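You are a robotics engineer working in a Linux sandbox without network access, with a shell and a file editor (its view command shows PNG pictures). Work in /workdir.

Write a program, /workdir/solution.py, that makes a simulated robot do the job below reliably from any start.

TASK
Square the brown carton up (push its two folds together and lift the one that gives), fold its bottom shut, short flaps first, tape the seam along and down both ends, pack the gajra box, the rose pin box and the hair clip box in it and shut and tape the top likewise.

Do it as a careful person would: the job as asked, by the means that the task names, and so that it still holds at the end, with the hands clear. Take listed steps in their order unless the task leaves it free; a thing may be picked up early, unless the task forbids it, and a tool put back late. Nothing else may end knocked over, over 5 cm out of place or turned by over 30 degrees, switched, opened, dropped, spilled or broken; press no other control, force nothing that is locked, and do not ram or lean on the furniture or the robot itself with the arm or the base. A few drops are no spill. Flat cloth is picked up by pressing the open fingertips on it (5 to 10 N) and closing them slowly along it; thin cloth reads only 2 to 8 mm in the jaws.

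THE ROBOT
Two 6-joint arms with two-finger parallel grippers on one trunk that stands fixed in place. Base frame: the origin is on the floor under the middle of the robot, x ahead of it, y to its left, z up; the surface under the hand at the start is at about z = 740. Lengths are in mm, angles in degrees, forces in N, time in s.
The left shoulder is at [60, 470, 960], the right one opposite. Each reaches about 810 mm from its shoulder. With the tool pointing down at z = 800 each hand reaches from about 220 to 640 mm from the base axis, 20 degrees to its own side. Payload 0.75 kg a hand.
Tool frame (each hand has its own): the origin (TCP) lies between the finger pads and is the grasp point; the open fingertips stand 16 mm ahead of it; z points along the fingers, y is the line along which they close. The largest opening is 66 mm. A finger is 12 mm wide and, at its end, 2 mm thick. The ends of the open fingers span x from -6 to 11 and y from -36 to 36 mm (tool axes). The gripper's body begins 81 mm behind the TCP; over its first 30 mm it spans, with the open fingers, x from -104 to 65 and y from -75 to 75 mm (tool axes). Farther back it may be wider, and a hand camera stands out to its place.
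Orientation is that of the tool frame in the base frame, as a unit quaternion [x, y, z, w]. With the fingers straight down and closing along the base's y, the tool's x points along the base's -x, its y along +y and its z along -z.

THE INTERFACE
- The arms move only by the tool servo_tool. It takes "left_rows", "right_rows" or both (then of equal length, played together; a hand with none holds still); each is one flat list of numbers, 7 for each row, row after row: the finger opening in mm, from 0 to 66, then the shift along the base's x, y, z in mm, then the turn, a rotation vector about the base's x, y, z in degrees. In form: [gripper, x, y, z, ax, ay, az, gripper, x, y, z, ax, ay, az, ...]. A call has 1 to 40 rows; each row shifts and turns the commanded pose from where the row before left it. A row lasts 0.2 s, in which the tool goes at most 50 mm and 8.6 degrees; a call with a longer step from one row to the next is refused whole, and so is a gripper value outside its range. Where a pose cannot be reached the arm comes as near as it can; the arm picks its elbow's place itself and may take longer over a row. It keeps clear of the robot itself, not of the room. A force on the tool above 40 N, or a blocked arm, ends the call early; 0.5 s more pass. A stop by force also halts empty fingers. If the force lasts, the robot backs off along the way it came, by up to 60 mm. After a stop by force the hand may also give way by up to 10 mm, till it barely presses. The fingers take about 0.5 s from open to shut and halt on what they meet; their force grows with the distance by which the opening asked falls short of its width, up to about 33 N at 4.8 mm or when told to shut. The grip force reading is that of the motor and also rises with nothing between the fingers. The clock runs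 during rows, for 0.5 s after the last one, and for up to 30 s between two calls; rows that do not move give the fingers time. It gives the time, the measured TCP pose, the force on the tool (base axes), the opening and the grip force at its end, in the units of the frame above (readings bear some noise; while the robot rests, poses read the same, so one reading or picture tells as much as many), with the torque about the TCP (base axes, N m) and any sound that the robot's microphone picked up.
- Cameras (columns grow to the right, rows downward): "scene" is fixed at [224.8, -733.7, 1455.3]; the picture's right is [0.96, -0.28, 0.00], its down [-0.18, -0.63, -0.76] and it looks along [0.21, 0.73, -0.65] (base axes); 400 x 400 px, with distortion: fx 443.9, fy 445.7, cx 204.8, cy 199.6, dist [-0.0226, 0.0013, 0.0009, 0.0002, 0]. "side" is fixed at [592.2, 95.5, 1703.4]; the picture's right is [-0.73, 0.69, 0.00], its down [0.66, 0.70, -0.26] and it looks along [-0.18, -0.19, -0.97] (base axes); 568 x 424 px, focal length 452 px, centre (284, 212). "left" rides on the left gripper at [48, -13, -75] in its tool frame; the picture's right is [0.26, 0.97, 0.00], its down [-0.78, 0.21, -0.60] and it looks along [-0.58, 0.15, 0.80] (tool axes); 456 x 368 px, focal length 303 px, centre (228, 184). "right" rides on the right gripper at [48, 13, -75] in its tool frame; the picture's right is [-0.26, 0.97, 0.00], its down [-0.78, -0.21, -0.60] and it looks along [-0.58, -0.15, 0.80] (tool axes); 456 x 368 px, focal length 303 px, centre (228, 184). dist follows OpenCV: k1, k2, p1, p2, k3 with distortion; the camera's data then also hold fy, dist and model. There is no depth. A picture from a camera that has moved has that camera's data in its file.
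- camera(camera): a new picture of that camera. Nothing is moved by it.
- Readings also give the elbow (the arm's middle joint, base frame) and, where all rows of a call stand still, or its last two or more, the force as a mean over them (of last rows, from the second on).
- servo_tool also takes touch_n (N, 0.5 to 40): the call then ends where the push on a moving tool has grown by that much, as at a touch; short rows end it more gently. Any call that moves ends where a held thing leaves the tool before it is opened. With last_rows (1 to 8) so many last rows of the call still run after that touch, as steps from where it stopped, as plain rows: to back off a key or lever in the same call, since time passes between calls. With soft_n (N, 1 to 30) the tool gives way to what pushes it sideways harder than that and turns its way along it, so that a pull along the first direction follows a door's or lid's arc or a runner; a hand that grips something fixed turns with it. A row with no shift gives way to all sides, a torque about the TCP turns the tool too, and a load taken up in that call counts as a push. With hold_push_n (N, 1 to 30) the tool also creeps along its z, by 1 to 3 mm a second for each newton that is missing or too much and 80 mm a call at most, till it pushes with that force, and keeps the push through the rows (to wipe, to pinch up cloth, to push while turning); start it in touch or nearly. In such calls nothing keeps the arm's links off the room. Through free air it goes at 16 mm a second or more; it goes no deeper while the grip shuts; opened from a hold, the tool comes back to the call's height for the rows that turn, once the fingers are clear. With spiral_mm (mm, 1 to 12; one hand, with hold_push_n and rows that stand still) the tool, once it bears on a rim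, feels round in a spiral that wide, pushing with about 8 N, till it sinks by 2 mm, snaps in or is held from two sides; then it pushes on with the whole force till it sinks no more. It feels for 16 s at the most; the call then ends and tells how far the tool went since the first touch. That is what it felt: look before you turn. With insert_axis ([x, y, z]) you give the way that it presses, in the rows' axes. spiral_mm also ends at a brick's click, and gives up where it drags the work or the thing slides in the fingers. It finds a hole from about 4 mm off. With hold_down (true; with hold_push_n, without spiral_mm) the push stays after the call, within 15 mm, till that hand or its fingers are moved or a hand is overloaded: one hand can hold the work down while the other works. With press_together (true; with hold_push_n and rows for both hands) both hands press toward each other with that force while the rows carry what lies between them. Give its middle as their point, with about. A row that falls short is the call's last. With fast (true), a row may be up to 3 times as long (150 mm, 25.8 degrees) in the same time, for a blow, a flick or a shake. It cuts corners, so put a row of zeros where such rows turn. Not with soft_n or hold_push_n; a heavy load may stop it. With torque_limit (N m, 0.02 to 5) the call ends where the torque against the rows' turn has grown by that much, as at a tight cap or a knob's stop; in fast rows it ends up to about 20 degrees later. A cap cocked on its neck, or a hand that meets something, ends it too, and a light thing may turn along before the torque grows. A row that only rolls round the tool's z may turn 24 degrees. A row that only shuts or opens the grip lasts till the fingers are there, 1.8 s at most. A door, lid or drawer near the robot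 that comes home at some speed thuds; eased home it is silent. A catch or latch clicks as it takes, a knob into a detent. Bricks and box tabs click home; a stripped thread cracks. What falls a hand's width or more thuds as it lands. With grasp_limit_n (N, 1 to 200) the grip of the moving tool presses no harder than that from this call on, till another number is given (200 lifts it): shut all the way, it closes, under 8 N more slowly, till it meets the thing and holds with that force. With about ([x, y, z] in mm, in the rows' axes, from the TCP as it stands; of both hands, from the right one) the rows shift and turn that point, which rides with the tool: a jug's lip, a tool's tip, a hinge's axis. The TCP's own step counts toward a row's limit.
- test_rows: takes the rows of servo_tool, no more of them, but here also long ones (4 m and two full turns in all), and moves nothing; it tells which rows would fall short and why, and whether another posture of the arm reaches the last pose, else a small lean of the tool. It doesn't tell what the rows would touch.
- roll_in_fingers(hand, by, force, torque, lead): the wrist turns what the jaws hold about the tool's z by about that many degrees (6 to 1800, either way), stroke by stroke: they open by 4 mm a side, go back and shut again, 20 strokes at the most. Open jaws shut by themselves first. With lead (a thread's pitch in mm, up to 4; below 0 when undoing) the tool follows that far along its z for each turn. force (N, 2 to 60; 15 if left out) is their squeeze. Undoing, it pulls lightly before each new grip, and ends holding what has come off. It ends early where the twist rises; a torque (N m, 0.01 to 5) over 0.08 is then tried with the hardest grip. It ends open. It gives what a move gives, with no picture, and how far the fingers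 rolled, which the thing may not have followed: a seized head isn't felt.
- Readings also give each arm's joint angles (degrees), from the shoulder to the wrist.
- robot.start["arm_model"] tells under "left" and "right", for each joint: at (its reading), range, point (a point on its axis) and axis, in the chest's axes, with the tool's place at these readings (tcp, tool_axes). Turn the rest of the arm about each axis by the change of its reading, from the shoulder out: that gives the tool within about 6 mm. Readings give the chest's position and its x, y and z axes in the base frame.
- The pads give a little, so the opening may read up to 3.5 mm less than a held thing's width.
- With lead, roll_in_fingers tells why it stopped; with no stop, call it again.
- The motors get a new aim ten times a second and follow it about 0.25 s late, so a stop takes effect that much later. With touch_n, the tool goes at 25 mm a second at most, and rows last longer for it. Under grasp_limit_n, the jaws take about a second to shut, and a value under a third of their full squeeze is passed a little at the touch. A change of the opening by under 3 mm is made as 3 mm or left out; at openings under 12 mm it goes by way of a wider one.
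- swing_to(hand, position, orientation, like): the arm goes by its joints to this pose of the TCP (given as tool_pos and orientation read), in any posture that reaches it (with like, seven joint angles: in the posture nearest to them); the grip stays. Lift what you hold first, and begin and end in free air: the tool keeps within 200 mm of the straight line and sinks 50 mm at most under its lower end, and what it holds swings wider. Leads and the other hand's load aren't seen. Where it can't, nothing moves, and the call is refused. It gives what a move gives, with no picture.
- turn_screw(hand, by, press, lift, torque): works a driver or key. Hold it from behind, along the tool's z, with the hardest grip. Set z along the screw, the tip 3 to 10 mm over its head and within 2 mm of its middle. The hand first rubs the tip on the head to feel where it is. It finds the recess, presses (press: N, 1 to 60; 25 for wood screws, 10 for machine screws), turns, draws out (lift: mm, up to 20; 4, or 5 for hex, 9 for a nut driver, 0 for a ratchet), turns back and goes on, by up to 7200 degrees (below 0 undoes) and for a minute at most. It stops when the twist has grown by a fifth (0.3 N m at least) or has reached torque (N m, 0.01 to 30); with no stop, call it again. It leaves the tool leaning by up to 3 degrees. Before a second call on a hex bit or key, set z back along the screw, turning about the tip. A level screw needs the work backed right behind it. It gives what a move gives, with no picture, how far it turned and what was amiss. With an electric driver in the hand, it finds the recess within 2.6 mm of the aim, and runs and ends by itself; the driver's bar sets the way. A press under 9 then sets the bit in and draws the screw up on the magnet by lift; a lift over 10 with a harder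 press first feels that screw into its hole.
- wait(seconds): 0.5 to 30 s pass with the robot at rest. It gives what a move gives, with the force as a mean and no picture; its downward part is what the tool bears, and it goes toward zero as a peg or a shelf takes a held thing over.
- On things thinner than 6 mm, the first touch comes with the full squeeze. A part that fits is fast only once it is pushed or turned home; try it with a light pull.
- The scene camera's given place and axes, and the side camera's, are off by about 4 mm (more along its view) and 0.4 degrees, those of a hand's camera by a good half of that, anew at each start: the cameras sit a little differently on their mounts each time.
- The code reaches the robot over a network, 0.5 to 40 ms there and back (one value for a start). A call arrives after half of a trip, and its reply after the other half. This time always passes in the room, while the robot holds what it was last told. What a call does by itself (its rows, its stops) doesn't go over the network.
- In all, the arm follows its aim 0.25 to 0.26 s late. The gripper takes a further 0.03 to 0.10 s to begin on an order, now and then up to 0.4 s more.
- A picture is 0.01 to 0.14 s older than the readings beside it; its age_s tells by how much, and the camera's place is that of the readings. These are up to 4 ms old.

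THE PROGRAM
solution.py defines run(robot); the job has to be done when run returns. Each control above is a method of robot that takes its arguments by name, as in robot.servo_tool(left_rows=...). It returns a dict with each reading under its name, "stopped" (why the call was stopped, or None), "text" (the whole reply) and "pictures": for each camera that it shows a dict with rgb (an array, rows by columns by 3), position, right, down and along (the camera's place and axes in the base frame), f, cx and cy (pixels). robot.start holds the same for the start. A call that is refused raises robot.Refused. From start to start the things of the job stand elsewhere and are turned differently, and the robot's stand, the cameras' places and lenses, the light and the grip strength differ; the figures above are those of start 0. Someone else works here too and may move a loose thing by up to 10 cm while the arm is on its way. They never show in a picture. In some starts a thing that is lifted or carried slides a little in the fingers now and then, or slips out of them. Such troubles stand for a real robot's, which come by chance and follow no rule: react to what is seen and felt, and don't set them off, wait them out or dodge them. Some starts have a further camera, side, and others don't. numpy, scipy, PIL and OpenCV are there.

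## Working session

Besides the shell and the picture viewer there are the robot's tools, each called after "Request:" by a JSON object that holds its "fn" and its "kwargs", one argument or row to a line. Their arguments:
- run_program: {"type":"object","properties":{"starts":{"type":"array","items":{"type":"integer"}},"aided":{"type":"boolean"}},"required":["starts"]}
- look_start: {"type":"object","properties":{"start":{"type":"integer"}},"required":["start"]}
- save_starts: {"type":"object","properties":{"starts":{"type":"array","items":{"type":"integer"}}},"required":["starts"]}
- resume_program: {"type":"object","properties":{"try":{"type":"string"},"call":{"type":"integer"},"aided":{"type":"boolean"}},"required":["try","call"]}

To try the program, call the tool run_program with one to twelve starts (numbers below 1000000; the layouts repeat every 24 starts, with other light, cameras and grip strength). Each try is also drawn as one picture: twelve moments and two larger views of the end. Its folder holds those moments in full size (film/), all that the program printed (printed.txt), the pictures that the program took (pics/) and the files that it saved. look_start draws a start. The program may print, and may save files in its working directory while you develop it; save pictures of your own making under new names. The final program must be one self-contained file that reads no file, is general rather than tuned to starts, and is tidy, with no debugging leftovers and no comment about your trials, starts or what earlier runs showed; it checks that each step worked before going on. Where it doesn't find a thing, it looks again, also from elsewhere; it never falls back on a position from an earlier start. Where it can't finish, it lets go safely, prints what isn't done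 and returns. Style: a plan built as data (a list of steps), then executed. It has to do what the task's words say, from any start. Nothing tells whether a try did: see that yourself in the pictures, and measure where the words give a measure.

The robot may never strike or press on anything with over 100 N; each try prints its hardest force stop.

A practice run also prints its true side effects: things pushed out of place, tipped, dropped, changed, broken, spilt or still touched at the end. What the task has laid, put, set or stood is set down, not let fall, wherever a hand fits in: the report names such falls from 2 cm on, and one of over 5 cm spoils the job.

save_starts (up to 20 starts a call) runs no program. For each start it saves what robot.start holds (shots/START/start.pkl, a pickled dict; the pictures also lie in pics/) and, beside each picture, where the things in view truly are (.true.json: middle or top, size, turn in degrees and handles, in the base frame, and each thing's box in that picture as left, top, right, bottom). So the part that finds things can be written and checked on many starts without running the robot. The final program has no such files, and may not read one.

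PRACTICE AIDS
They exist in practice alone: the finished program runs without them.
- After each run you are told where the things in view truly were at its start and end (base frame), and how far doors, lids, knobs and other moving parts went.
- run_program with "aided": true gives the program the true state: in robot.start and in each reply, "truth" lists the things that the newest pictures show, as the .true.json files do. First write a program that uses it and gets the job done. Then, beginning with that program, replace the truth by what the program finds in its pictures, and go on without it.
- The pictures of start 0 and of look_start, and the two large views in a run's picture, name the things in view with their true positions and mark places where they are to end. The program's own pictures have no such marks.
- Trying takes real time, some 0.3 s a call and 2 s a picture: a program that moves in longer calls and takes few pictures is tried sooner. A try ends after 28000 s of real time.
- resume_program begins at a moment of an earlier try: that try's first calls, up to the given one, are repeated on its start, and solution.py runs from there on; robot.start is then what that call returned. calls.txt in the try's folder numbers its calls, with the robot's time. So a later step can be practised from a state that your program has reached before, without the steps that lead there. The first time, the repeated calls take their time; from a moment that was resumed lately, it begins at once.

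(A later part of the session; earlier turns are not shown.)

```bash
        self.must(left=[ways[-1].shifted(Z * 45), ways[-1].shifted(Z * 100)], step=10)
        self.release("right", 45)
        self.back_off("right", 100)
        self.carton.left = -58
        self.rest()
        self.find_carton("left")

    def pack(self, name, slot):
        """The left hand sets a box down beside the carton, and the right one puts it in, crosswise."""
        carton = self.find_carton()
        box, grip = self.take_box("left", name, lambda box: self.grips(box, 20))
        others, options = self.obstacles(self.boxes[name]), []
        for x, y, yaw in product(np.arange(60, 220, 20), np.arange(-70, 90, 15), range(0, 360, 30)):
            spot = replace(box, x=self.front + x, y=y, yaw=yaw)
            way = box_grip(spot, **grip)
            reach = max(np.linalg.norm(spot.at(z=960) - SHOULDER["right"]) - 540, 0)
            if reach < 42 and self.is_free(spot, others[2:], 18):
                options.append((reach / 6, [way.shifted(Z * 50, 66), way.shifted(0, 66)], spot))
        options = [option for option in options if choose("right", self.packing_grips(option[2]), others)]
        self.put_box("left", self.pick("left", options, "a place to hand the box over", self.boxes[name]), grip)
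        self.rest("left")
        carton = self.find_carton()
        box, grip = self.take_box("right", name, self.packing_grips)
        t, o = az(carton.yaw), carton.hinge("left")[1]
        inside = replace(box, x=carton.x, y=carton.y, yaw=azimuth(o), foot=TABLE + 2 * CARD)
        level_grip = box_grip(inside, **grip)
        spare = (WIDTH - box.size[0]) / 2
        R = rot(np.cross(Z, t), -25 * slot) @ level_grip.R
        seat = Way(level_grip.tip + t * 55 * slot + Z * (10 * abs(slot) + 2) + o * max(spare - 10, 0), R)
        up = -R[:, 2] / -R[2, 2]
        ways = [seat.shifted(up * height + o * across) for height, across in ((175, 10), (100, 10), (70, 2), (0, 0))]
        self.go("right", ways[0], [self.boxes[name]], self.load(box, grip))
        self.eyes.view("right"); self.eyes.views()
        self.must(right=ways[1:], step=7, rest=2)
        self.release("right", min(box.size[1] + 14, 66))
        self.must(right=[way.shifted(0) for way in ways[2::-1]], step=12)
        self.packed.append(self.boxes.pop(name))
        self.rest("right")

    def packing_grips(self, box):
        for turn in (0, 180):
            turned, grip = replace(box, yaw=box.yaw + turn), dict(tilt=0, along=12, side=0, depth=15)
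            way = box_grip(turned, **grip)
            yield 0, [way.shifted(Z * 50, 66), way.shifted(0, 66)], (turned, grip)


PLAN = [
    ("look over the table", Job.survey),
    ("move the boxes out of the way", Job.clear_table),
    ("slide the flat carton into place", Job.slide_flat),
    ("push the folds together", Job.squeeze_open),
    ("stand the carton up", Job.stand_up),
    ("square the carton", Job.bend_square),
    ("fold the bottom's short flaps", Job.fold_short_flaps),
    ("shut the bottom's long flaps", Job.shut_long_flaps),
    ("tape the bottom", Job.tape),
    ("push the carton aside", Job.push_aside),
    ("turn the carton over", Job.turn_over),
    ("open a long flap wide", Job.open_flap),
    ("pack the gajra box", Job.pack, "gajra box", -1),
    ("pack the hair clip box", Job.pack, "hair clip box", 1),
    ("pack the rose pin box", Job.pack, "rose pin box", 0),
    ("fold the top's short flaps", Job.fold_short_flaps),
    ("shut the top's long flaps", Job.shut_long_flaps),
    ("tape the top", Job.tape),
]
E
cat >> src/eyes.py <<'E'

    def out_of_view(self, hand):
        """A resting pose in which the arm hides little of the table."""
        grid, options = floor_grid(0, np.arange(250, 620, 20), np.arange(-600, 250, 20), 780), []
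        for waist in (-40, -20, 0, 20):
            q = vec(waist, -22, 112, 0, 90, 0)
            views = [View(self.rig.robot.start["pictures"][camera]) for camera in self.fixed]
            for view in views:
                view.hide_arm(hand, q, 66)
            options.append((sum(view.sample(view.clear, grid).mean() for view in views) - abs(waist - 10) / 4000, waist, q))
        return Way(*chain(hand, max(options)[2])[:2], 66)

    def settle(self, views, carton):
        """Learns from the flat carton how the fixed cameras differ, and what else has its colour."""
        for camera, view in zip(self.fixed, views):
            own = self.refine([view], carton) or carton
            self.offset[camera] = carton.at() - own.at()
            view.origin += self.offset[camera]
            brown = np.uint8((view.evidence("carton") > 0) | (view.clear == 0))
            brown[view.outline(np.array([quad(vec(450, -190, TABLE), X * 140, Y * 300)])) > view.clear] = 0
            brown[cv2.dilate(view.outline(carton.faces()), np.ones((9, 9))) > 0] = 0
            self.doubt[camera] = {"carton": cv2.dilate(brown * (view.clear > 0), np.ones((3, 3))) > 0}

    def close_look(self, hand, thing):
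        """Where a thing is as the hand's own camera sees it. This also corrects the fixed cameras."""
        seen = self.refine([self.view(hand)], thing)
        if not seen or seen.apart(thing) > 30:
            return None
        self.trust += 1
        self.bias += (seen.at() - thing.at()) / self.trust
        return seen
E
python3 - <<'E'
s=open('/workdir/src/eyes.py').read()
a=s.index('        for hand in HANDS:\n            tip, R, places'); b=s.index('        view.clear[view.outline(PLATE)')
s=s[:a]+'''        for hand in HANDS:
            if camera == hand:
                view.clear[view.log.max(axis=2) < view.log.mean() - 0.7] = 0
            else:
                view.hide_arm(hand, self.rig.angles(hand), self.rig.width(hand))
'''+s[b:]
s=s.replace('''    def evidence(self''','''    def hide_arm(self, hand, q, opening):
        tip, R, places, _ = chain(hand, q)
        for a, b, radius in ((places[0] - Z * 110, places[0], 70), (places[0], places[2], 60),
                             (places[2], places[3], 45), (places[3], tip - R[:, 2] * 110, 42)):
            self.hide(np.linspace(a, b, 10), radius)
        points = tip + hand_points(opening) @ R.T
        self.hide(points[:30], 12)
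        self.hide(points[30:], 24)

    def evidence(self''')
s=s.replace('''            brown = np.uint8((view.evidence("carton") > 0) | (view.clear == 0))
            brown[view.outline(np.array([quad(vec(450, -190, TABLE), X * 140, Y * 300)])) > view.clear] = 0
''','''            brown = np.uint8(view.evidence("carton") > 0)
''').replace("cv2.dilate(brown * (view.clear > 0), np","cv2.dilate(brown, np")
open('/workdir/src/eyes.py','w').write(s)
E
cat > src/dev.py <<'E'

import pickle, builtins, traceback, time, json
np.set_printoptions(precision=0,suppress=True,linewidth=200)
_LOG=open('log.txt','a')
def print(*a,**k): builtins.print(*a,file=_LOG,flush=True,**k)
TRUTH={}; SHOTS=[]; SNAPS=[]; OPT=globals().get('OPT',{})
class Spy:
    def __init__(s,robot): s.r=robot; s.start=robot.start; s.Refused=robot.Refused; s.last=robot.start; s.n=OPT.get('call',0); s.take(robot.start)
    def take(s,r):
        for t in r.get('truth',[]): TRUTH[t['name']]=t
        if 'left_tool_pos' in r: s.last=r
        for k in r:
            if 'out of reach' in k: print('   SHORT',k[:5],r[k][:130])
        if r.get('heard'): print('   HEARD',r['heard'])
        if r.get('stopped'): print('   STOPPED',r['stopped'][:110])
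        return r
    def __getattr__(s,name):
        if name.startswith('__'): raise AttributeError(name)
        def f(**kw):
            s.n+=1; r=s.take(getattr(s.r,name)(**kw))
            if name=='camera': SHOTS.append((s.n,kw['camera'],{k:v for k,v in s.last.items() if k not in('text','pictures','arm_model','truth')},dict(TRUTH)))
            return r
        return f
def true_carton(like):
    T=TRUTH
    if 'brown carton left wall' not in T or 'brown carton back wall' not in T: return None
    L,B=T['brown carton left wall'],T['brown carton back wall']; e=vec(*B['centre'])-vec(*B['pivot']); k=vec(*L['axis']); a=L['now']
    pl=vec(*L['pivot']); pb=vec(*B['pivot']); e=unit(e); c=2*vec(*L['centre'])-pl; s=unit(vec(*L['centre'])-pl)
    F=T.get('brown carton'); m=(vec(*F['centre'])+vec(*B['centre']))/2 if F else vec(*B['centre'])
    yaw=like.yaw+wrap(azimuth(e)-like.yaw,180); out=replace(like,x=m[0],y=m[1],yaw=yaw,shear=a if like.stance!='upright' else 180-a); out.z=m[2]; out.tilt=np.degrees(np.arccos(abs(k[2])))
    if like.stance!='lying':
        for n in('front','back','left','right'):
            f=T.get(f"brown carton {n} {'top' if like.stance=='upright' else 'bottom'} flap")
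            if f: d=vec(*f['pivot'])-m; setattr(out,SIDES[int(round((azimuth(d)-yaw)/90))%4],f['now'])
    return out
def cs(c): return f"{c.x:.0f},{c.y:.0f},{c.yaw:.0f} sh{c.shear:.0f}"+(f" f{c.near:.0f},{c.right:.0f},{c.far:.0f},{c.left:.0f}" if c.stance!='lying' else '')
def status(job):
    rig=job.rig; o=f"[{rig.reading['time_s']:.0f}|{rig.robot.n}]"
    for h in HANDS:
        p,R=rig.pose(h)
        if h in job.rests and np.linalg.norm(p-job.rests[h].tip)<30: continue
        o+=f" {h[0].upper()}{p.round().astype(int)} e{(p-rig.goal[h].tip).round().astype(int)} F{rig.force(h).round().astype(int)} g{rig.width(h):.0f}"
    c=job.carton and true_carton(job.carton)
    if c: o+=' T '+cs(c)+(f' tilt{c.tilt:.0f}' if 1.5<c.tilt<88.5 else '')
    g=TRUTH.get('red tape gun')
    if g and g['tilt']>25 and job.carton:
        from scipy.optimize import least_squares
        cc=vec(*g['centre']); d=cc-vec(*g['handles'][0]); G0=rig.pose('right')[1]@HALF_TURN@DOWN
        G=rmat(least_squares(lambda w:np.r_[rmat(w)@G0@vec(93.7,17.8,0)-d,(np.degrees(np.arccos((rmat(w)@G0)[2,2]))-g['tilt'])*1.5,.3*w@G0[:,0]],vec(0,0,0)).x)@G0
        r=cc+G@vec(141.5,-50.5,0)-c.at(z=c.hinge('left')[0][2]+CARD); o+=f" roller{vec(r@az(c.yaw),r@az(c.yaw-90),r[2])} rel{rvec(G.T@G0)}"
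    return o.replace('[ ','[').replace('  ',' ').replace('  ',' ')
def wrap_method(cls,name,after):
    f=getattr(cls,name)
    def g(s,*a,**k):
        r=f(s,*a,**k); after(s,r,*a,**k); return r
    setattr(cls,name,g)
def _fc(s,r,*a,**k):
    c=true_carton(r)
    if c: print(f"  carton {cs(r)} err {r.x-c.x:.0f},{r.y-c.y:.0f},{r.yaw-c.yaw:.0f} T {cs(c)}")
def _th(name,r,tag):
    t=TRUTH.get(name)
    if t and r: print(f"  {tag} {name[:5]} {r.x:.0f},{r.y:.0f},{r.yaw:.0f} err {r.x-t['centre'][0]:.0f},{r.y-t['centre'][1]:.0f},{wrap(r.yaw-t['yaw'],180):.0f}")
    else: print(' ',tag,name,r and (round(r.x),round(r.y),round(r.yaw)))
wrap_method(Job,'find_carton',_fc)
wrap_method(Job,'find_box',lambda s,r,n,*a:_th(n,r,'box'))
wrap_method(Job,'find_gun',lambda s,r,*a:_th('red tape gun',r,'gun'))
wrap_method(Eyes,'close_look',lambda s,r,h,t:_th(getattr(t,'name','red tape gun'),r,'close '+h))
wrap_method(Job,'survey',lambda s,r:print(f"  table {s.front:.0f},{s.edge:.0f} leaflet {s.leaflet.x:.0f},{s.leaflet.y:.0f} offs",*s.eyes.offset.values()))
JOB=[]
def _mv(s,r,**k):
    if OPT.get('verbose') and not k.get('free'):
        if OPT['verbose']>1: s.robot.camera(camera='side')
        print('  ',status(JOB[0]))
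wrap_method(Rig,'move',_mv)
_move=Rig.move
def _checked(s,**kw):
    for h in HANDS:
        if h in kw and not kw.get('free'):
            ws=kw[h] if isinstance(kw[h],list) else [kw[h]]; mg=margin(h,[s.goal[h]]+ws,s.q[h])
            if mg<0: print('   margin',h,ws[-1].tip.round(),s.q[h].round(),'->',joints(h,ws[-1].tip,ws[-1].R,s.q[h]).round(),round(mg))
    return _move(s,**kw)
Rig.move=_checked
def flat(o):
    if isinstance(o,(Job,Rig,Eyes,Way,Block,Thing)): return ('@',type(o).__name__,{k:flat(v) for k,v in o.__dict__.items() if k not in('robot','reading') and not(k=='rig' and isinstance(o,Eyes))})
    if isinstance(o,dict): return {k:flat(v) for k,v in o.items()}
    if isinstance(o,list): return [flat(v) for v in o]
    return o
def unflat(o):
    if isinstance(o,tuple) and len(o)==3 and isinstance(o[0],str) and o[0]=='@':
        x=object.__new__(globals()[o[1]]); x.__dict__.update({k:unflat(v) for k,v in o[2].items()}); return x
    if isinstance(o,dict): return {k:unflat(v) for k,v in o.items()}
    if isinstance(o,list): return [unflat(v) for v in o]
    return o
def run(robot):
    import zlib
    spy=Spy(robot); job=Job(spy); first=OPT.get('first',0); t0=time.time()
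    if 'state' in OPT:
        st,T=pickle.loads(zlib.decompress(OPT['state'])); old=unflat(st); TRUTH.update(T)
        for k in('rig','eyes'): getattr(job,k).__dict__.update(old.__dict__.pop(k).__dict__)
        job.__dict__.update(old.__dict__)
    JOB.append(job)
    try:
        for i,(name,step,*args) in list(enumerate(PLAN))[first:OPT.get('last',99)+1]:
            SNAPS.append((i,spy.last['time_s'],spy.n,zlib.compress(pickle.dumps((flat(job),TRUTH)))))
            print(f'== {i} {name} {status(job)}')
            if 'execute' in globals() and not OPT.get('plain'): execute(job,step,args)
            else: step(job,*args)
        SNAPS.append((i+1,spy.last['time_s'],spy.n,zlib.compress(pickle.dumps((flat(job),TRUTH)))))
        print('== END',status(job))
    except Exception as e:
        tb=traceback.extract_tb(e.__traceback__); print('!! FAILED',repr(e),[f'{t.name}:{t.lineno}' for t in tb][-5:])
        for c in job.eyes.fixed: spy.camera(camera=c)
        print(status(job))
    print(f'real {time.time()-t0:.0f}s')
    pickle.dump((SNAPS,SHOTS),open('data.pkl','wb'))
E
cat > b.py <<'E'
#!/usr/bin/env python3
"""b.py [RUN[_startN] STEP] [k=v ...]: build the dev solution.py (resuming at a plan step)"""
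import sys,pickle,glob
pos=[a for a in sys.argv[1:] if '=' not in a]; OPT={k:eval(v) for k,v in(a.split('=') for a in sys.argv[1:] if '=' in a)}
if pos:
    r=pos[0]; d=glob.glob(f'runs/{int(r.split("_")[0]):03d}_'+('start'+r.split('_')[1] if '_' in r else '*'))[0]
    i,t,n,st=[s for s in pickle.load(open(d+'/data.pkl','rb'))[0] if s[0]==int(pos[1])][-1]
    calls=[l.split() for l in open(d+'/calls.txt') if l[0].isdigit()]; c=[int(l[0]) for l in calls if abs(float(l[1])-t)<.06 and l[3] in('servo_tool','swing_to')][-1]
    OPT.update(first=i,state=st,call=c); print('try',d[5:],'call',c)
src=''.join(open(f'src/{f}.py').read() for f in('head','core','shapes','eyes','moves','job'))+f'\nOPT={OPT!r}\n'+open('src/dev.py').read()
open('solution.py','w').write(src); compile(src,'solution.py','exec')
E
chmod +x b.py; ./b.py
```

```text
(no output)
```

```bash
cd /workdir && ls && wc -l src/* && cat b.py && cat src/head.py src/core.py
```

```text
b.py
core.py
crop.py
dev.py
dry.py
dump.py
e1.py
e10.py
e10b.py
e11.py
e12.py
e12b.py
e13.py
e14.py
e15.py
e16.py
e17.py
e18.py
e19.py
e2.py
e20.py
e21.py
e22.py
e23.py
e24.py
e25.py
e26.py
e27.py
e28.py
e29.py
e3.py
e30.py
e31.py
e4.py
e5.py
e6.py
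e7.py
e8.py
e9.py
f2.py
flap.py
fric.py
fric2.py
g2.py
gun.py
jl.py
last.sh
lay.py
lib0.py
log.txt
mk.sh
mont.py
pics
res.py
runs
sc2.py
sc3.py
sc4.py
sc5.py
sc6.py
scan.py
shots
sil.py
solution.py
src
start0
t1.py
t2.py
t3.py
t4.py
v
vis.py
  282 src/core.py
  115 src/dev.py
  225 src/eyes.py
    8 src/head.py
  645 src/job.py
   78 src/moves.py
  139 src/shapes.py
 1492 total
#!/usr/bin/env python3
"""b.py [RUN[_startN] STEP] [k=v ...]: build the dev solution.py (resuming at a plan step)"""
import sys,pickle,glob
pos=[a for a in sys.argv[1:] if '=' not in a]; OPT={k:eval(v) for k,v in(a.split('=') for a in sys.argv[1:] if '=' in a)}
if pos:
    r=pos[0]; d=glob.glob(f'runs/{int(r.split("_")[0]):03d}_'+('start'+r.split('_')[1] if '_' in r else '*'))[0]
    i,t,n,st=[s for s in pickle.load(open(d+'/data.pkl','rb'))[0] if s[0]==int(pos[1])][-1]
    calls=[l.split() for l in open(d+'/calls.txt') if l[0].isdigit()]; c=[int(l[0]) for l in calls if abs(float(l[1])-t)<.06 and l[3] in('servo_tool','swing_to')][-1]
    OPT.update(first=i,state=st,call=c); print('try',d[5:],'call',c)
src=''.join(open(f'src/{f}.py').read() for f in('head','core','shapes','eyes','moves','job'))+f'\nOPT={OPT!r}\n'+open('src/dev.py').read()
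open('solution.py','w').write(src); compile(src,'solution.py','exec')
"""Squares up a flat carton, folds and tapes its bottom, packs three boxes in it, and folds and tapes its top."""

from dataclasses import dataclass, replace
from itertools import product

import cv2
import numpy as np
from scipy.spatial.transform import Rotation

# ---------------------------------------------------------------- geometry

X, Y, Z = np.eye(3)
HANDS = ("left", "right")
TABLE = 740.0


def vec(*values):
    return np.array(values, float)


def unit(v):
    return np.asarray(v, float) / np.linalg.norm(v)


def level(v):
    """The horizontal direction of a vector."""
    return unit(vec(v[0], v[1], 0))


def az(degrees):
    """The horizontal direction with this azimuth."""
    return vec(np.cos(np.radians(degrees)), np.sin(np.radians(degrees)), 0)


def azimuth(v):
    return np.degrees(np.arctan2(v[1], v[0]))


def wrap(degrees, period=360):
    return (degrees + period / 2) % period - period / 2


def sin(degrees):
    return np.sin(np.radians(degrees))


def cos(degrees):
    return np.cos(np.radians(degrees))


def rmat(rotation_vector):
    return Rotation.from_rotvec(rotation_vector, degrees=True).as_matrix()


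def rvec(R):
    return Rotation.from_matrix(R).as_rotvec(degrees=True)


def rot(axis, degrees):
    x, y, z = unit(axis)
    K = np.array([[0, -z, y], [z, 0, -x], [-y, x, 0]])
    return np.eye(3) + sin(degrees) * K + (1 - cos(degrees)) * K @ K


def slerp(A, B, t):
    return rmat(rvec(B @ A.T) * t) @ A


def tool(z, y):
    """The tool frame whose fingers point along z and close along y."""
    z = unit(z)
    y = unit(y - z * np.dot(y, z))
    return np.column_stack([np.cross(y, z), y, z])


def leaning(d, tilt):
    """Fingers side by side, tilted from straight down toward the direction d."""
    return tool(unit(d) * sin(tilt) - Z * cos(tilt), np.cross(Z, d))


DOWN = tool(-Z, Y)
HALF_TURN = rot(Z, 180)

# ---------------------------------------------------------------- the arms

SHOULDER = {"left": vec(60, 470, 960), "right": vec(60, -470, 960)}
MIRROR = {"left": -1, "right": 1}
UPPER_ARM, FOREARM, HAND, TIP = vec(60, 0, 300), 300.0, 215.7, 16.0
FLANGE = np.array([[0, 0, 1], [0, 1, 0], [-1, 0, 0.0]])
STIFFNESS = vec(60, 250, 220, 30, 100, 30)  # N m per radian
FRICTION = vec(0.28, 0.57, 0.49, 0.11, 0.10, 0.27)  # degrees that a moving joint trails
SAG = vec(0, 1.0, 1.25, 7.0, 5.0, 0)  # degrees per metre of lever


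def chain(hand, q):
    """Fingertip place, tool frame, and each joint's place and axis at joint angles q."""
    s = MIRROR[hand]
    waist = rot(Z, s * q[0])
    elbow = SHOULDER[hand] + waist @ rot(Y, q[1]) @ UPPER_ARM
    fore = waist @ rot(Y, q[1] + q[2] - 90) @ rot(X, s * q[3])
    wrist = elbow + fore[:, 0] * FOREARM
    R = fore @ rot(Y, q[4]) @ rot(X, s * q[5]) @ FLANGE
    places = np.array([SHOULDER[hand], SHOULDER[hand], elbow, wrist, wrist, wrist])
    axes = np.array([s * Z, waist[:, 1], waist[:, 1], s * fore[:, 0], fore[:, 1], s * R[:, 2]])
    return wrist + R[:, 2] * HAND, R, places, axes


def joints(hand, tip, R, near=None):
    """Joint angles for a fingertip pose, with the wrist bent down or else as near as may be to other angles.
    Beyond the reach they are those of the stretched arm."""
    s = MIRROR[hand]
    w = tip - R[:, 2] * HAND - SHOULDER[hand]
    upper = np.linalg.norm(UPPER_ARM)
    d = min(np.linalg.norm(w), upper + FOREARM - 1)
    at_shoulder = np.degrees(np.arccos((upper**2 + d**2 - FOREARM**2) / (2 * upper * d)))
    at_elbow = np.degrees(np.arccos((upper**2 + FOREARM**2 - d**2) / (2 * upper * FOREARM)))
    crank = np.degrees(np.arctan2(UPPER_ARM[0], UPPER_ARM[2]))
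    q2 = 90 - np.degrees(np.arctan2(w[2], np.hypot(w[0], w[1]))) - at_shoulder - crank
    q3 = 180 - at_elbow + crank
    M = (rot(Z, azimuth(w)) @ rot(Y, q2 + q3 - 90)).T @ R @ FLANGE.T
    q4, q6 = np.degrees(np.arctan2([M[1, 0], M[0, 1]], [-M[2, 0], M[0, 2]]))
    q = vec(s * azimuth(w), q2, q3, s * q4, np.degrees(np.arccos(np.clip(M[0, 0], -1, 1))), s * q6)
    if near is None:
        return q
    both = [near + wrap(p - near) for p in (q, q * vec(1, 1, 1, 1, -1, 1) + vec(0, 0, 0, 180, 0, 180))]
    return min(both, key=lambda p: np.abs(p - near).sum())


def margin(hand, ways, near=None):
    """How far, roughly in degrees, a path stays from the arm's limits (below 0: beyond them)."""
    least = np.inf
    for a, b in zip([ways[0]] + ways, ways):
        count = 1 + int(max(np.linalg.norm(b.tip - a.tip) / 40, np.linalg.norm(rvec(b.R @ a.R.T)) / 15))
        for t in np.arange(1, count + 1) / count:
            tip, R = a.tip + (b.tip - a.tip) * t, slerp(a.R, b.R, t)
            q = near = joints(hand, tip, R, near)
            reach = np.linalg.norm(tip - R[:, 2] * HAND - SHOULDER[hand])
            least = min(least, (597 - reach) / 2, 68 - q[1], 150 - q[2], 168 - abs(q[3]),
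                        116 - q[4], q[4] + 98, abs(q[4]) - 12, 171 - abs(q[5]))
    return least


def give(hand, q, push):
    """Degrees by which the joints yield to the arm's weight and to the hand's push."""
    tip, R, places, axes = chain(hand, q)

    def lever(point, force):
        return np.sum(np.cross(point - places, force) * axes, axis=1) / 1000

    elbow, wrist = places[2], places[3]
    weight = (lever(wrist + R[:, 2] * 80, -Z) + lever((elbow + wrist) / 2, -Z) * vec(0, 1, 1, 0, 0, 0)
              + lever(elbow, -Z) * vec(0, 1.5, 0, 0, 0, 0))
    return SAG * weight - np.degrees(lever(tip, push) / STIFFNESS)


class Way:
    """A waypoint: fingertip place, tool frame, opening (None keeps it) and the hand's push."""

    def __init__(self, tip, R, grip=None, push=(0, 0, 0)):
        self.tip, self.R, self.grip, self.push = np.asarray(tip, float), R, grip, np.asarray(push, float)

    def shifted(self, by, grip=None, push=(0, 0, 0)):
        return Way(self.tip + by, self.R, grip, push)


class Trouble(Exception):
    """A step did not work."""


class Rig:
    """Moves the fingertips along waypoints, making up for the joints' sag and friction."""

    def __init__(self, robot):
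        self.robot = robot
        self.reading = robot.start
        self.sent, self.goal, self.q, self.aim, self.slack = {}, {}, {}, {}, {}
        self.relaxed = set()
        for hand in HANDS:
            self.restart(hand, 66.0)
            self.sent[hand] = (vec(*self.reading[hand + "_tool_pos"]) + Z * 8, DOWN)

    def note(self, reply):
        self.reading = reply
        return reply

    def pose(self, hand):
        R = Rotation.from_quat(self.reading[hand + "_orientation"]).as_matrix()
        return vec(*self.reading[hand + "_tool_pos"]) + R[:, 2] * TIP, R

    def force(self, hand):
        return vec(*self.reading.get(hand + "_mean force", self.reading[hand + "_ft_force"]))

    def width(self, hand):
        return self.reading[hand + "_grip_width"]

    def angles(self, hand):
        return np.delete(vec(*self.reading[hand + "_joint angles"]), 2)

    def restart(self, hand, grip):
        """After a stop the robot takes the measured pose as its command."""
        self.goal[hand] = Way(*self.pose(hand), grip)
        q = self.q[hand] = joints(hand, *self.pose(hand), self.angles(hand))
        self.aim[hand], self.slack[hand] = q - give(hand, q, np.zeros(3)), np.zeros(6)
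        self.sent[hand] = self.command(hand, self.goal[hand])

    def command(self, hand, way):
        """The TCP pose to ask for so that the hand gets to this waypoint."""
        q = self.q[hand] = joints(hand, way.tip, way.R, self.q[hand])
        aim = q - give(hand, q, way.push)
        self.slack[hand] = np.clip(self.slack[hand] + (aim - self.aim[hand]) / 0.4, -1, 1)
        self.aim[hand] = aim
        tip, R = chain(hand, aim + FRICTION * self.slack[hand] * (abs(q[4]) > 8))[:2]
        return tip - R[:, 2] * TIP, R

    def rows(self, paths, step, turn):
        rows = {hand: [] for hand in paths}
        for i in range(max(map(len, paths.values()))):
            ends = {hand: path[min(i, len(path) - 1)] for hand, path in paths.items()}
            starts = dict(self.goal)
            count = 1 + int(max(max(np.linalg.norm(end.tip - starts[hand].tip) / step,
                                    np.linalg.norm(rvec(end.R @ starts[hand].R.T)) / turn)
                                for hand, end in ends.items()) - 1e-6)
            for t in np.arange(1, count + 1) / count:
                steps = {}
                for hand, b in ends.items():
                    a = starts[hand]
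                    self.goal[hand] = Way(a.tip + (b.tip - a.tip) * t, slerp(a.R, b.R, t),
                                          a.grip if b.grip is None else b.grip, a.push + (b.push - a.push) * t)
                    p, R = self.command(hand, self.goal[hand])
                    steps[hand] = np.r_[p - self.sent[hand][0], rvec(R @ self.sent[hand][1].T)]
                    self.sent[hand] = (p, R)
                parts = 1 + int(max(max(np.linalg.norm(s[:3]) / 48, np.linalg.norm(s[3:]) / 8.3) for s in steps.values()))
                for hand, s in steps.items():
                    rows[hand] += [[self.goal[hand].grip, *(s / parts)]] * parts
        return rows

    def move(self, step=30, turn=6, rest=0, free=False, options=None, **paths):
        """Plays each hand's waypoints, together; a free move also corrects what the model missed.
        Returns whether it ran to its end."""
        paths = {hand: path if isinstance(path, list) else [path] for hand, path in paths.items()}
        moving = list(paths)
        paths = {**{hand: [self.goal[hand]] for hand in self.relaxed}, **paths}
        self.relaxed = set()
        rows = self.rows(paths, step, turn)
        for hand in paths:
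            rows[hand] += [[self.goal[hand].grip, 0, 0, 0, 0, 0, 0]] * rest
        for first in range(0, len(rows[hand]), 40):
            calls = {hand + "_rows": [float(x) for row in rows[hand][first:first + 40] for x in row] for hand in paths}
            reply = self.note(self.robot.servo_tool(**calls, **(options or {})))
            if reply["stopped"] or any("out of reach" in key for key in reply):
                for hand in HANDS:
                    goal = self.goal[hand]
                    self.restart(hand, goal.grip)
                    if hand not in moving:
                        self.goal[hand] = goal
                        self.relaxed.add(hand)
                return False
        for hand in moving if free else ():
            (tip, R), goal, (p, S) = self.pose(hand), self.goal[hand], self.sent[hand]
            miss = tip - R[:, 2] * TIP - goal.tip + goal.R[:, 2] * TIP
            self.sent[hand] = (p + miss * free, S @ slerp(np.eye(3), goal.R.T @ R, free))
        return True

    def swing(self, hand, way, q):
        """Goes by the joints to a waypoint, in the posture nearest to the angles q."""
        first, last = self.q[hand], joints(hand, way.tip, way.R, q)
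        count = 1 + int(np.abs((last - first) / vec(40, 40, 40, 90, 60, 120)).max())
        for t in np.arange(1, count + 1) / count:
            self.q[hand] = first + (last - first) * t
            goal = Way(*chain(hand, self.q[hand])[:2], self.goal[hand].grip, way.push)
            p, R = self.command(hand, goal)
            self.note(self.robot.swing_to(hand=hand, position=p.tolist(), like=np.insert(self.q[hand], 2, 0).tolist(),
                                          orientation=Rotation.from_matrix(R).as_quat().tolist()))
            self.sent[hand], self.goal[hand] = (p, R), goal

    def shift(self, hand, by, grip=None, **how):
        return self.move(**{hand: self.goal[hand].shifted(by, grip)}, **how)

    def grip(self, hand, opening, rest=3):
        goal = self.goal[hand]
        return self.move(**{hand: goal.shifted(0, opening, goal.push)}, rest=rest)


def best_roll(hand, build, R):
    """Of the two rolls that grip alike, the one whose waypoints build(roll) stay farther from the limits."""
    def score(roll):
        ways = build(roll)
        return margin(hand, ways) - max(abs(joints(hand, w.tip, w.R)[5]) for w in ways) / 20
    return max((R, R @ HALF_TURN), key=score)
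```

```bash
cd /workdir && cat src/shapes.py src/moves.py
```

```text
# ---------------------------------------------------------------- the things

BOXES = {"gajra box": vec(125, 52, 36), "hair clip box": vec(85, 50, 34), "rose pin box": vec(105, 45, 30)}
CARD = 3.5
LENGTH, WIDTH, FLAP = 200.0, 140.0, 70.0
SIDES, SHORT = ("near", "right", "far", "left"), ("near", "far")
SIGNS = np.array([(1, 1), (1, -1), (-1, -1), (-1, 1)])


def quad(middle, a, b):
    return middle + SIGNS[:, :1] * a + SIGNS[:, 1:] * b


class Block:
    """A solid cuboid."""

    def __init__(self, centre, R, size):
        self.centre, self.R, self.half = np.asarray(centre, float), R, np.asarray(size, float) / 2

    def distance(self, points):
        beyond = np.abs((points - self.centre) @ self.R) - self.half
        return np.linalg.norm(np.maximum(beyond, 0), axis=-1) + np.minimum(beyond.max(axis=-1), 0)

    def faces(self):
        a = (self.R * self.half).T
        return np.array([quad(self.centre + s * a[i], a[i - 1], a[i - 2]) for i in range(3) for s in (1, -1)])


@dataclass
class Thing:
    """Something whose middle is at x, y and whose long side has the azimuth yaw."""
    x: float
    y: float
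    yaw: float

    def at(self, along=0, across=0, z=TABLE):
        return vec(self.x, self.y, z) + az(self.yaw) * along + az(self.yaw + 90) * across

    def block(self, along, across, low, size):
        return Block(self.at(along, across, low + size[2] / 2), rot(Z, self.yaw), size)

    def faces(self):
        return np.concatenate([block.faces() for block in self.blocks()])

    def apart(self, other):
        """Roughly how far, in mm, this pose is from another."""
        return np.hypot(self.x - other.x, self.y - other.y) + abs(wrap(self.yaw - other.yaw, 180))


@dataclass
class Box(Thing):
    name: str
    size: np.ndarray
    foot: float = TABLE

    def blocks(self):
        return [self.block(0, 0, self.foot, self.size)]


class Gun(Thing):
    """The tape gun as it lies, its nose toward yaw."""
    ROLLER = vec(141.5, -50.5, 0)
    MIDDLE = TABLE + 29

    def blocks(self):
        return [self.block(-89, -18, TABLE, (128, 22, 49)), self.block(35, 8.5, TABLE, (104, 104, 58)),
                self.block(115, -35, TABLE, (76, 56, 56))]

    def faces(self):
        """Its red parts: the handle and the hub."""
        rim = np.array([self.at(35, 8.5, TABLE + 56) + az(a) * 38 for a in range(0, 390, 30)])
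        hub = [[rim[::3][:4].mean(axis=0), *rim[i:i + 3]] for i in range(0, 12, 2)]
        return np.concatenate([self.block(-89, -18, TABLE + 9, (128, 22, 40)).faces(), hub])


class Leaflet(Thing):
    """The leaning sheet, given by the middle of its foot, with yaw pointing to its back."""

    def blocks(self):
        R = rot(Z, self.yaw) @ rot(Y, 36)
        return [Block(self.at() + R @ vec(60, 0, 164), R, (120, 420, 328))]


@dataclass
class Carton(Thing):
    """The carton: lying, standing bottom up on its top flaps, or upright. Shear is the angle between its walls.
    Standing, its yaw points to the robot, and the last four tell how far the upper flaps are folded in."""
    stance: str = "lying"
    shear: float = 2.0
    near: float = 0.0
    right: float = 0.0
    far: float = 0.0
    left: float = 0.0

    def frame(self):
        """Its middle, and the directions of the long walls, the short walls and the tube."""
        e = az(self.yaw)
        if self.stance == "lying":
            n, z = Z, TABLE + CARD + WIDTH / 2 * sin(self.shear)
        else:
            n, z = np.cross(Z, e), TABLE + (116 if self.stance == "bottom up" else 52.5)
        return vec(self.x, self.y, z), e, e * cos(self.shear) + n * sin(self.shear), np.cross(e, n)

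    def hinge(self, side, end=1):
        """The middle of a flap's crease and the outward normal of its wall."""
        middle, e, s, k = self.frame()
        sign = 1 if side in ("near", "right") else -1
        if side in SHORT:
            return middle + e * sign * LENGTH / 2 + k * end * 42, np.cross(s, k) * sign
        return middle + s * sign * WIDTH / 2 + k * end * 45.5, np.cross(k, e) * sign

    def faces(self):
        k, faces = self.frame()[3], []
        for side in SIDES:
            (upper, out), lower = self.hinge(side), self.hinge(side, -1)[0]
            along = np.cross(k, out) * (WIDTH if side in SHORT else LENGTH) / 2
            faces.append(quad((upper + lower) / 2 + out * CARD, along * 1.03, (upper - lower) / 2))
            for end, crease, angle in ((1, upper, getattr(self, side)), (-1, lower, 90 * (self.stance == "upright"))):
                up, face = k * end * cos(angle) - out * sin(angle), out * cos(angle) + k * end * sin(angle)
                faces.append(quad(crease + up * FLAP / 2 + face * CARD * 0.7, along, up * FLAP / 2))
        return np.array(faces)

    def blocks(self):
        R = rot(Z, self.yaw)
        corners = self.faces().reshape(-1, 3) @ R
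        low, high = corners.min(axis=0), corners.max(axis=0)
        return [Block(R @ (low + high) / 2, R, high - low)]


def hand_points(opening):
    """Points on the outside of a gripper, from the fingertips in the tool's axes."""
    points = [(x, side * (opening / 2 + 2 + 0.31 * d), -d) for d in (0, 15, 30, 48, 65)
              for x in (-6 - 0.34 * d, 0, 6 + 0.43 * d) for side in (1, -1)]
    points += [(x, y, -d) for d in (88, 111) for x in (-33, 0, 33) for y in (-75, -38, 0, 38, 75)]
    points += [(65, y, -d) for d in (81, 111) for y in (-25, 0, 25)]
    points += [(x, y, -d) for d in (111, 151) for x in (-55, -108) for y in (-22, 22)]
    points += [(x, y, -d) for d in (165, 216) for x, y in 28 * SIGNS]
    return np.array(points)

# ---------------------------------------------------------------- planning free moves


def clearance(ways, blocks, opening=None, load=None):
    """The least distance of a hand, and of the points it carries, from some blocks."""
    points = []
    for way in ways:
        opening = opening if way.grip is None else way.grip
        local = hand_points(opening or 0) if load is None else np.r_[hand_points(opening or 0), load]
        points.append(way.tip + local @ way.R.T)
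    return min([block.distance(np.concatenate(points)).min() for block in blocks], default=np.inf)


def choose(hand, options, blocks=()):
    """Of (cost, waypoints, result) options, the result that best keeps off the arm's limits and the blocks."""
    best = (-np.inf, None)
    for cost, ways, result in sorted(options, key=lambda option: option[0]):
        if 24 - cost <= best[0]:
            break
        room = min(clearance(ways, blocks), 12)
        play = min(margin(hand, ways), 12) if room > 0 else 0
        if play > 0 and play + room - cost > best[0]:
            best = (play + room - cost, result)
    return best[1]


def joint_path(hand, stops):
    """Joint angles in small steps through these postures."""
    path = []
    for a, b in zip(stops, stops[1:]):
        count = 1 + int(np.abs((b - a) / vec(4, 5, 5, 7, 7, 7)).max())
        path += [a + (b - a) * t for t in np.arange(1, count + 1) / count]
    return path


def route(hand, first, last, blocks, opening, load=None):
    """Postures to pass between two postures so as to keep clear of the blocks."""
    def lifted(q, height):
        tip, R = chain(hand, q)[:2]
        return joints(hand, tip + Z * height, R, q)

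    def room(path):
        return clearance([Way(*chain(hand, q)[:2]) for q in path], blocks, opening, load)

    enough, best = min(25, room([first, last]) - 3), (-np.inf, None)
    for up, over, back in sorted(product((0, 50, 110, 180), (0, 50, 110, 180), (0, 15, 35)),
                                 key=lambda option: option[0] + option[1] + 6 * option[2]):
        a, b = lifted(first, up), lifted(last, over)
        stops = [first, a, (a + b) / 2 - vec(0, back, 0, 0, 0, 0), b, last]
        if all(np.all(np.abs(q - stop)[3:] < 45) and q[4] < 122 for q, stop in ((a, first), (b, last))):
            best = max(best, (room(joint_path(hand, stops)), stops), key=lambda option: option[0])
        if best[0] >= enough:
            break
    return best[1]


def box_grip(box, tilt=0, along=0, side=0, depth=20):
    """The fingertips' pose for holding a box across its width."""
    return Way(box.at(along, 0, box.foot + box.size[2] - depth), rot(az(box.yaw), side) @ leaning(az(box.yaw), tilt))


def carried(way, frame):
    """A function that gives the waypoint for other places of a frame (origin, axes) that is fixed to the hand."""
    tip, R = frame[1].T @ (way.tip - frame[0]), frame[1].T @ way.R
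    return lambda origin, axes, **more: Way(origin + axes @ tip, axes @ R, **more)


def wall_frame(carton):
    """The frame of the long wall by which the carton is stood up and carried."""
    (hinge, out), k = carton.hinge("right"), carton.frame()[3]
    return hinge, np.column_stack([np.cross(out, k), out, k])


def gun_axes(t, lean):
    """The axes of the gun hanging nose down, leaning toward the direction t in which it travels."""
    nose, flank = -Z * cos(lean) - t * sin(lean), np.cross(Z, t)
    return np.column_stack([nose, np.cross(flank, nose), flank])
```

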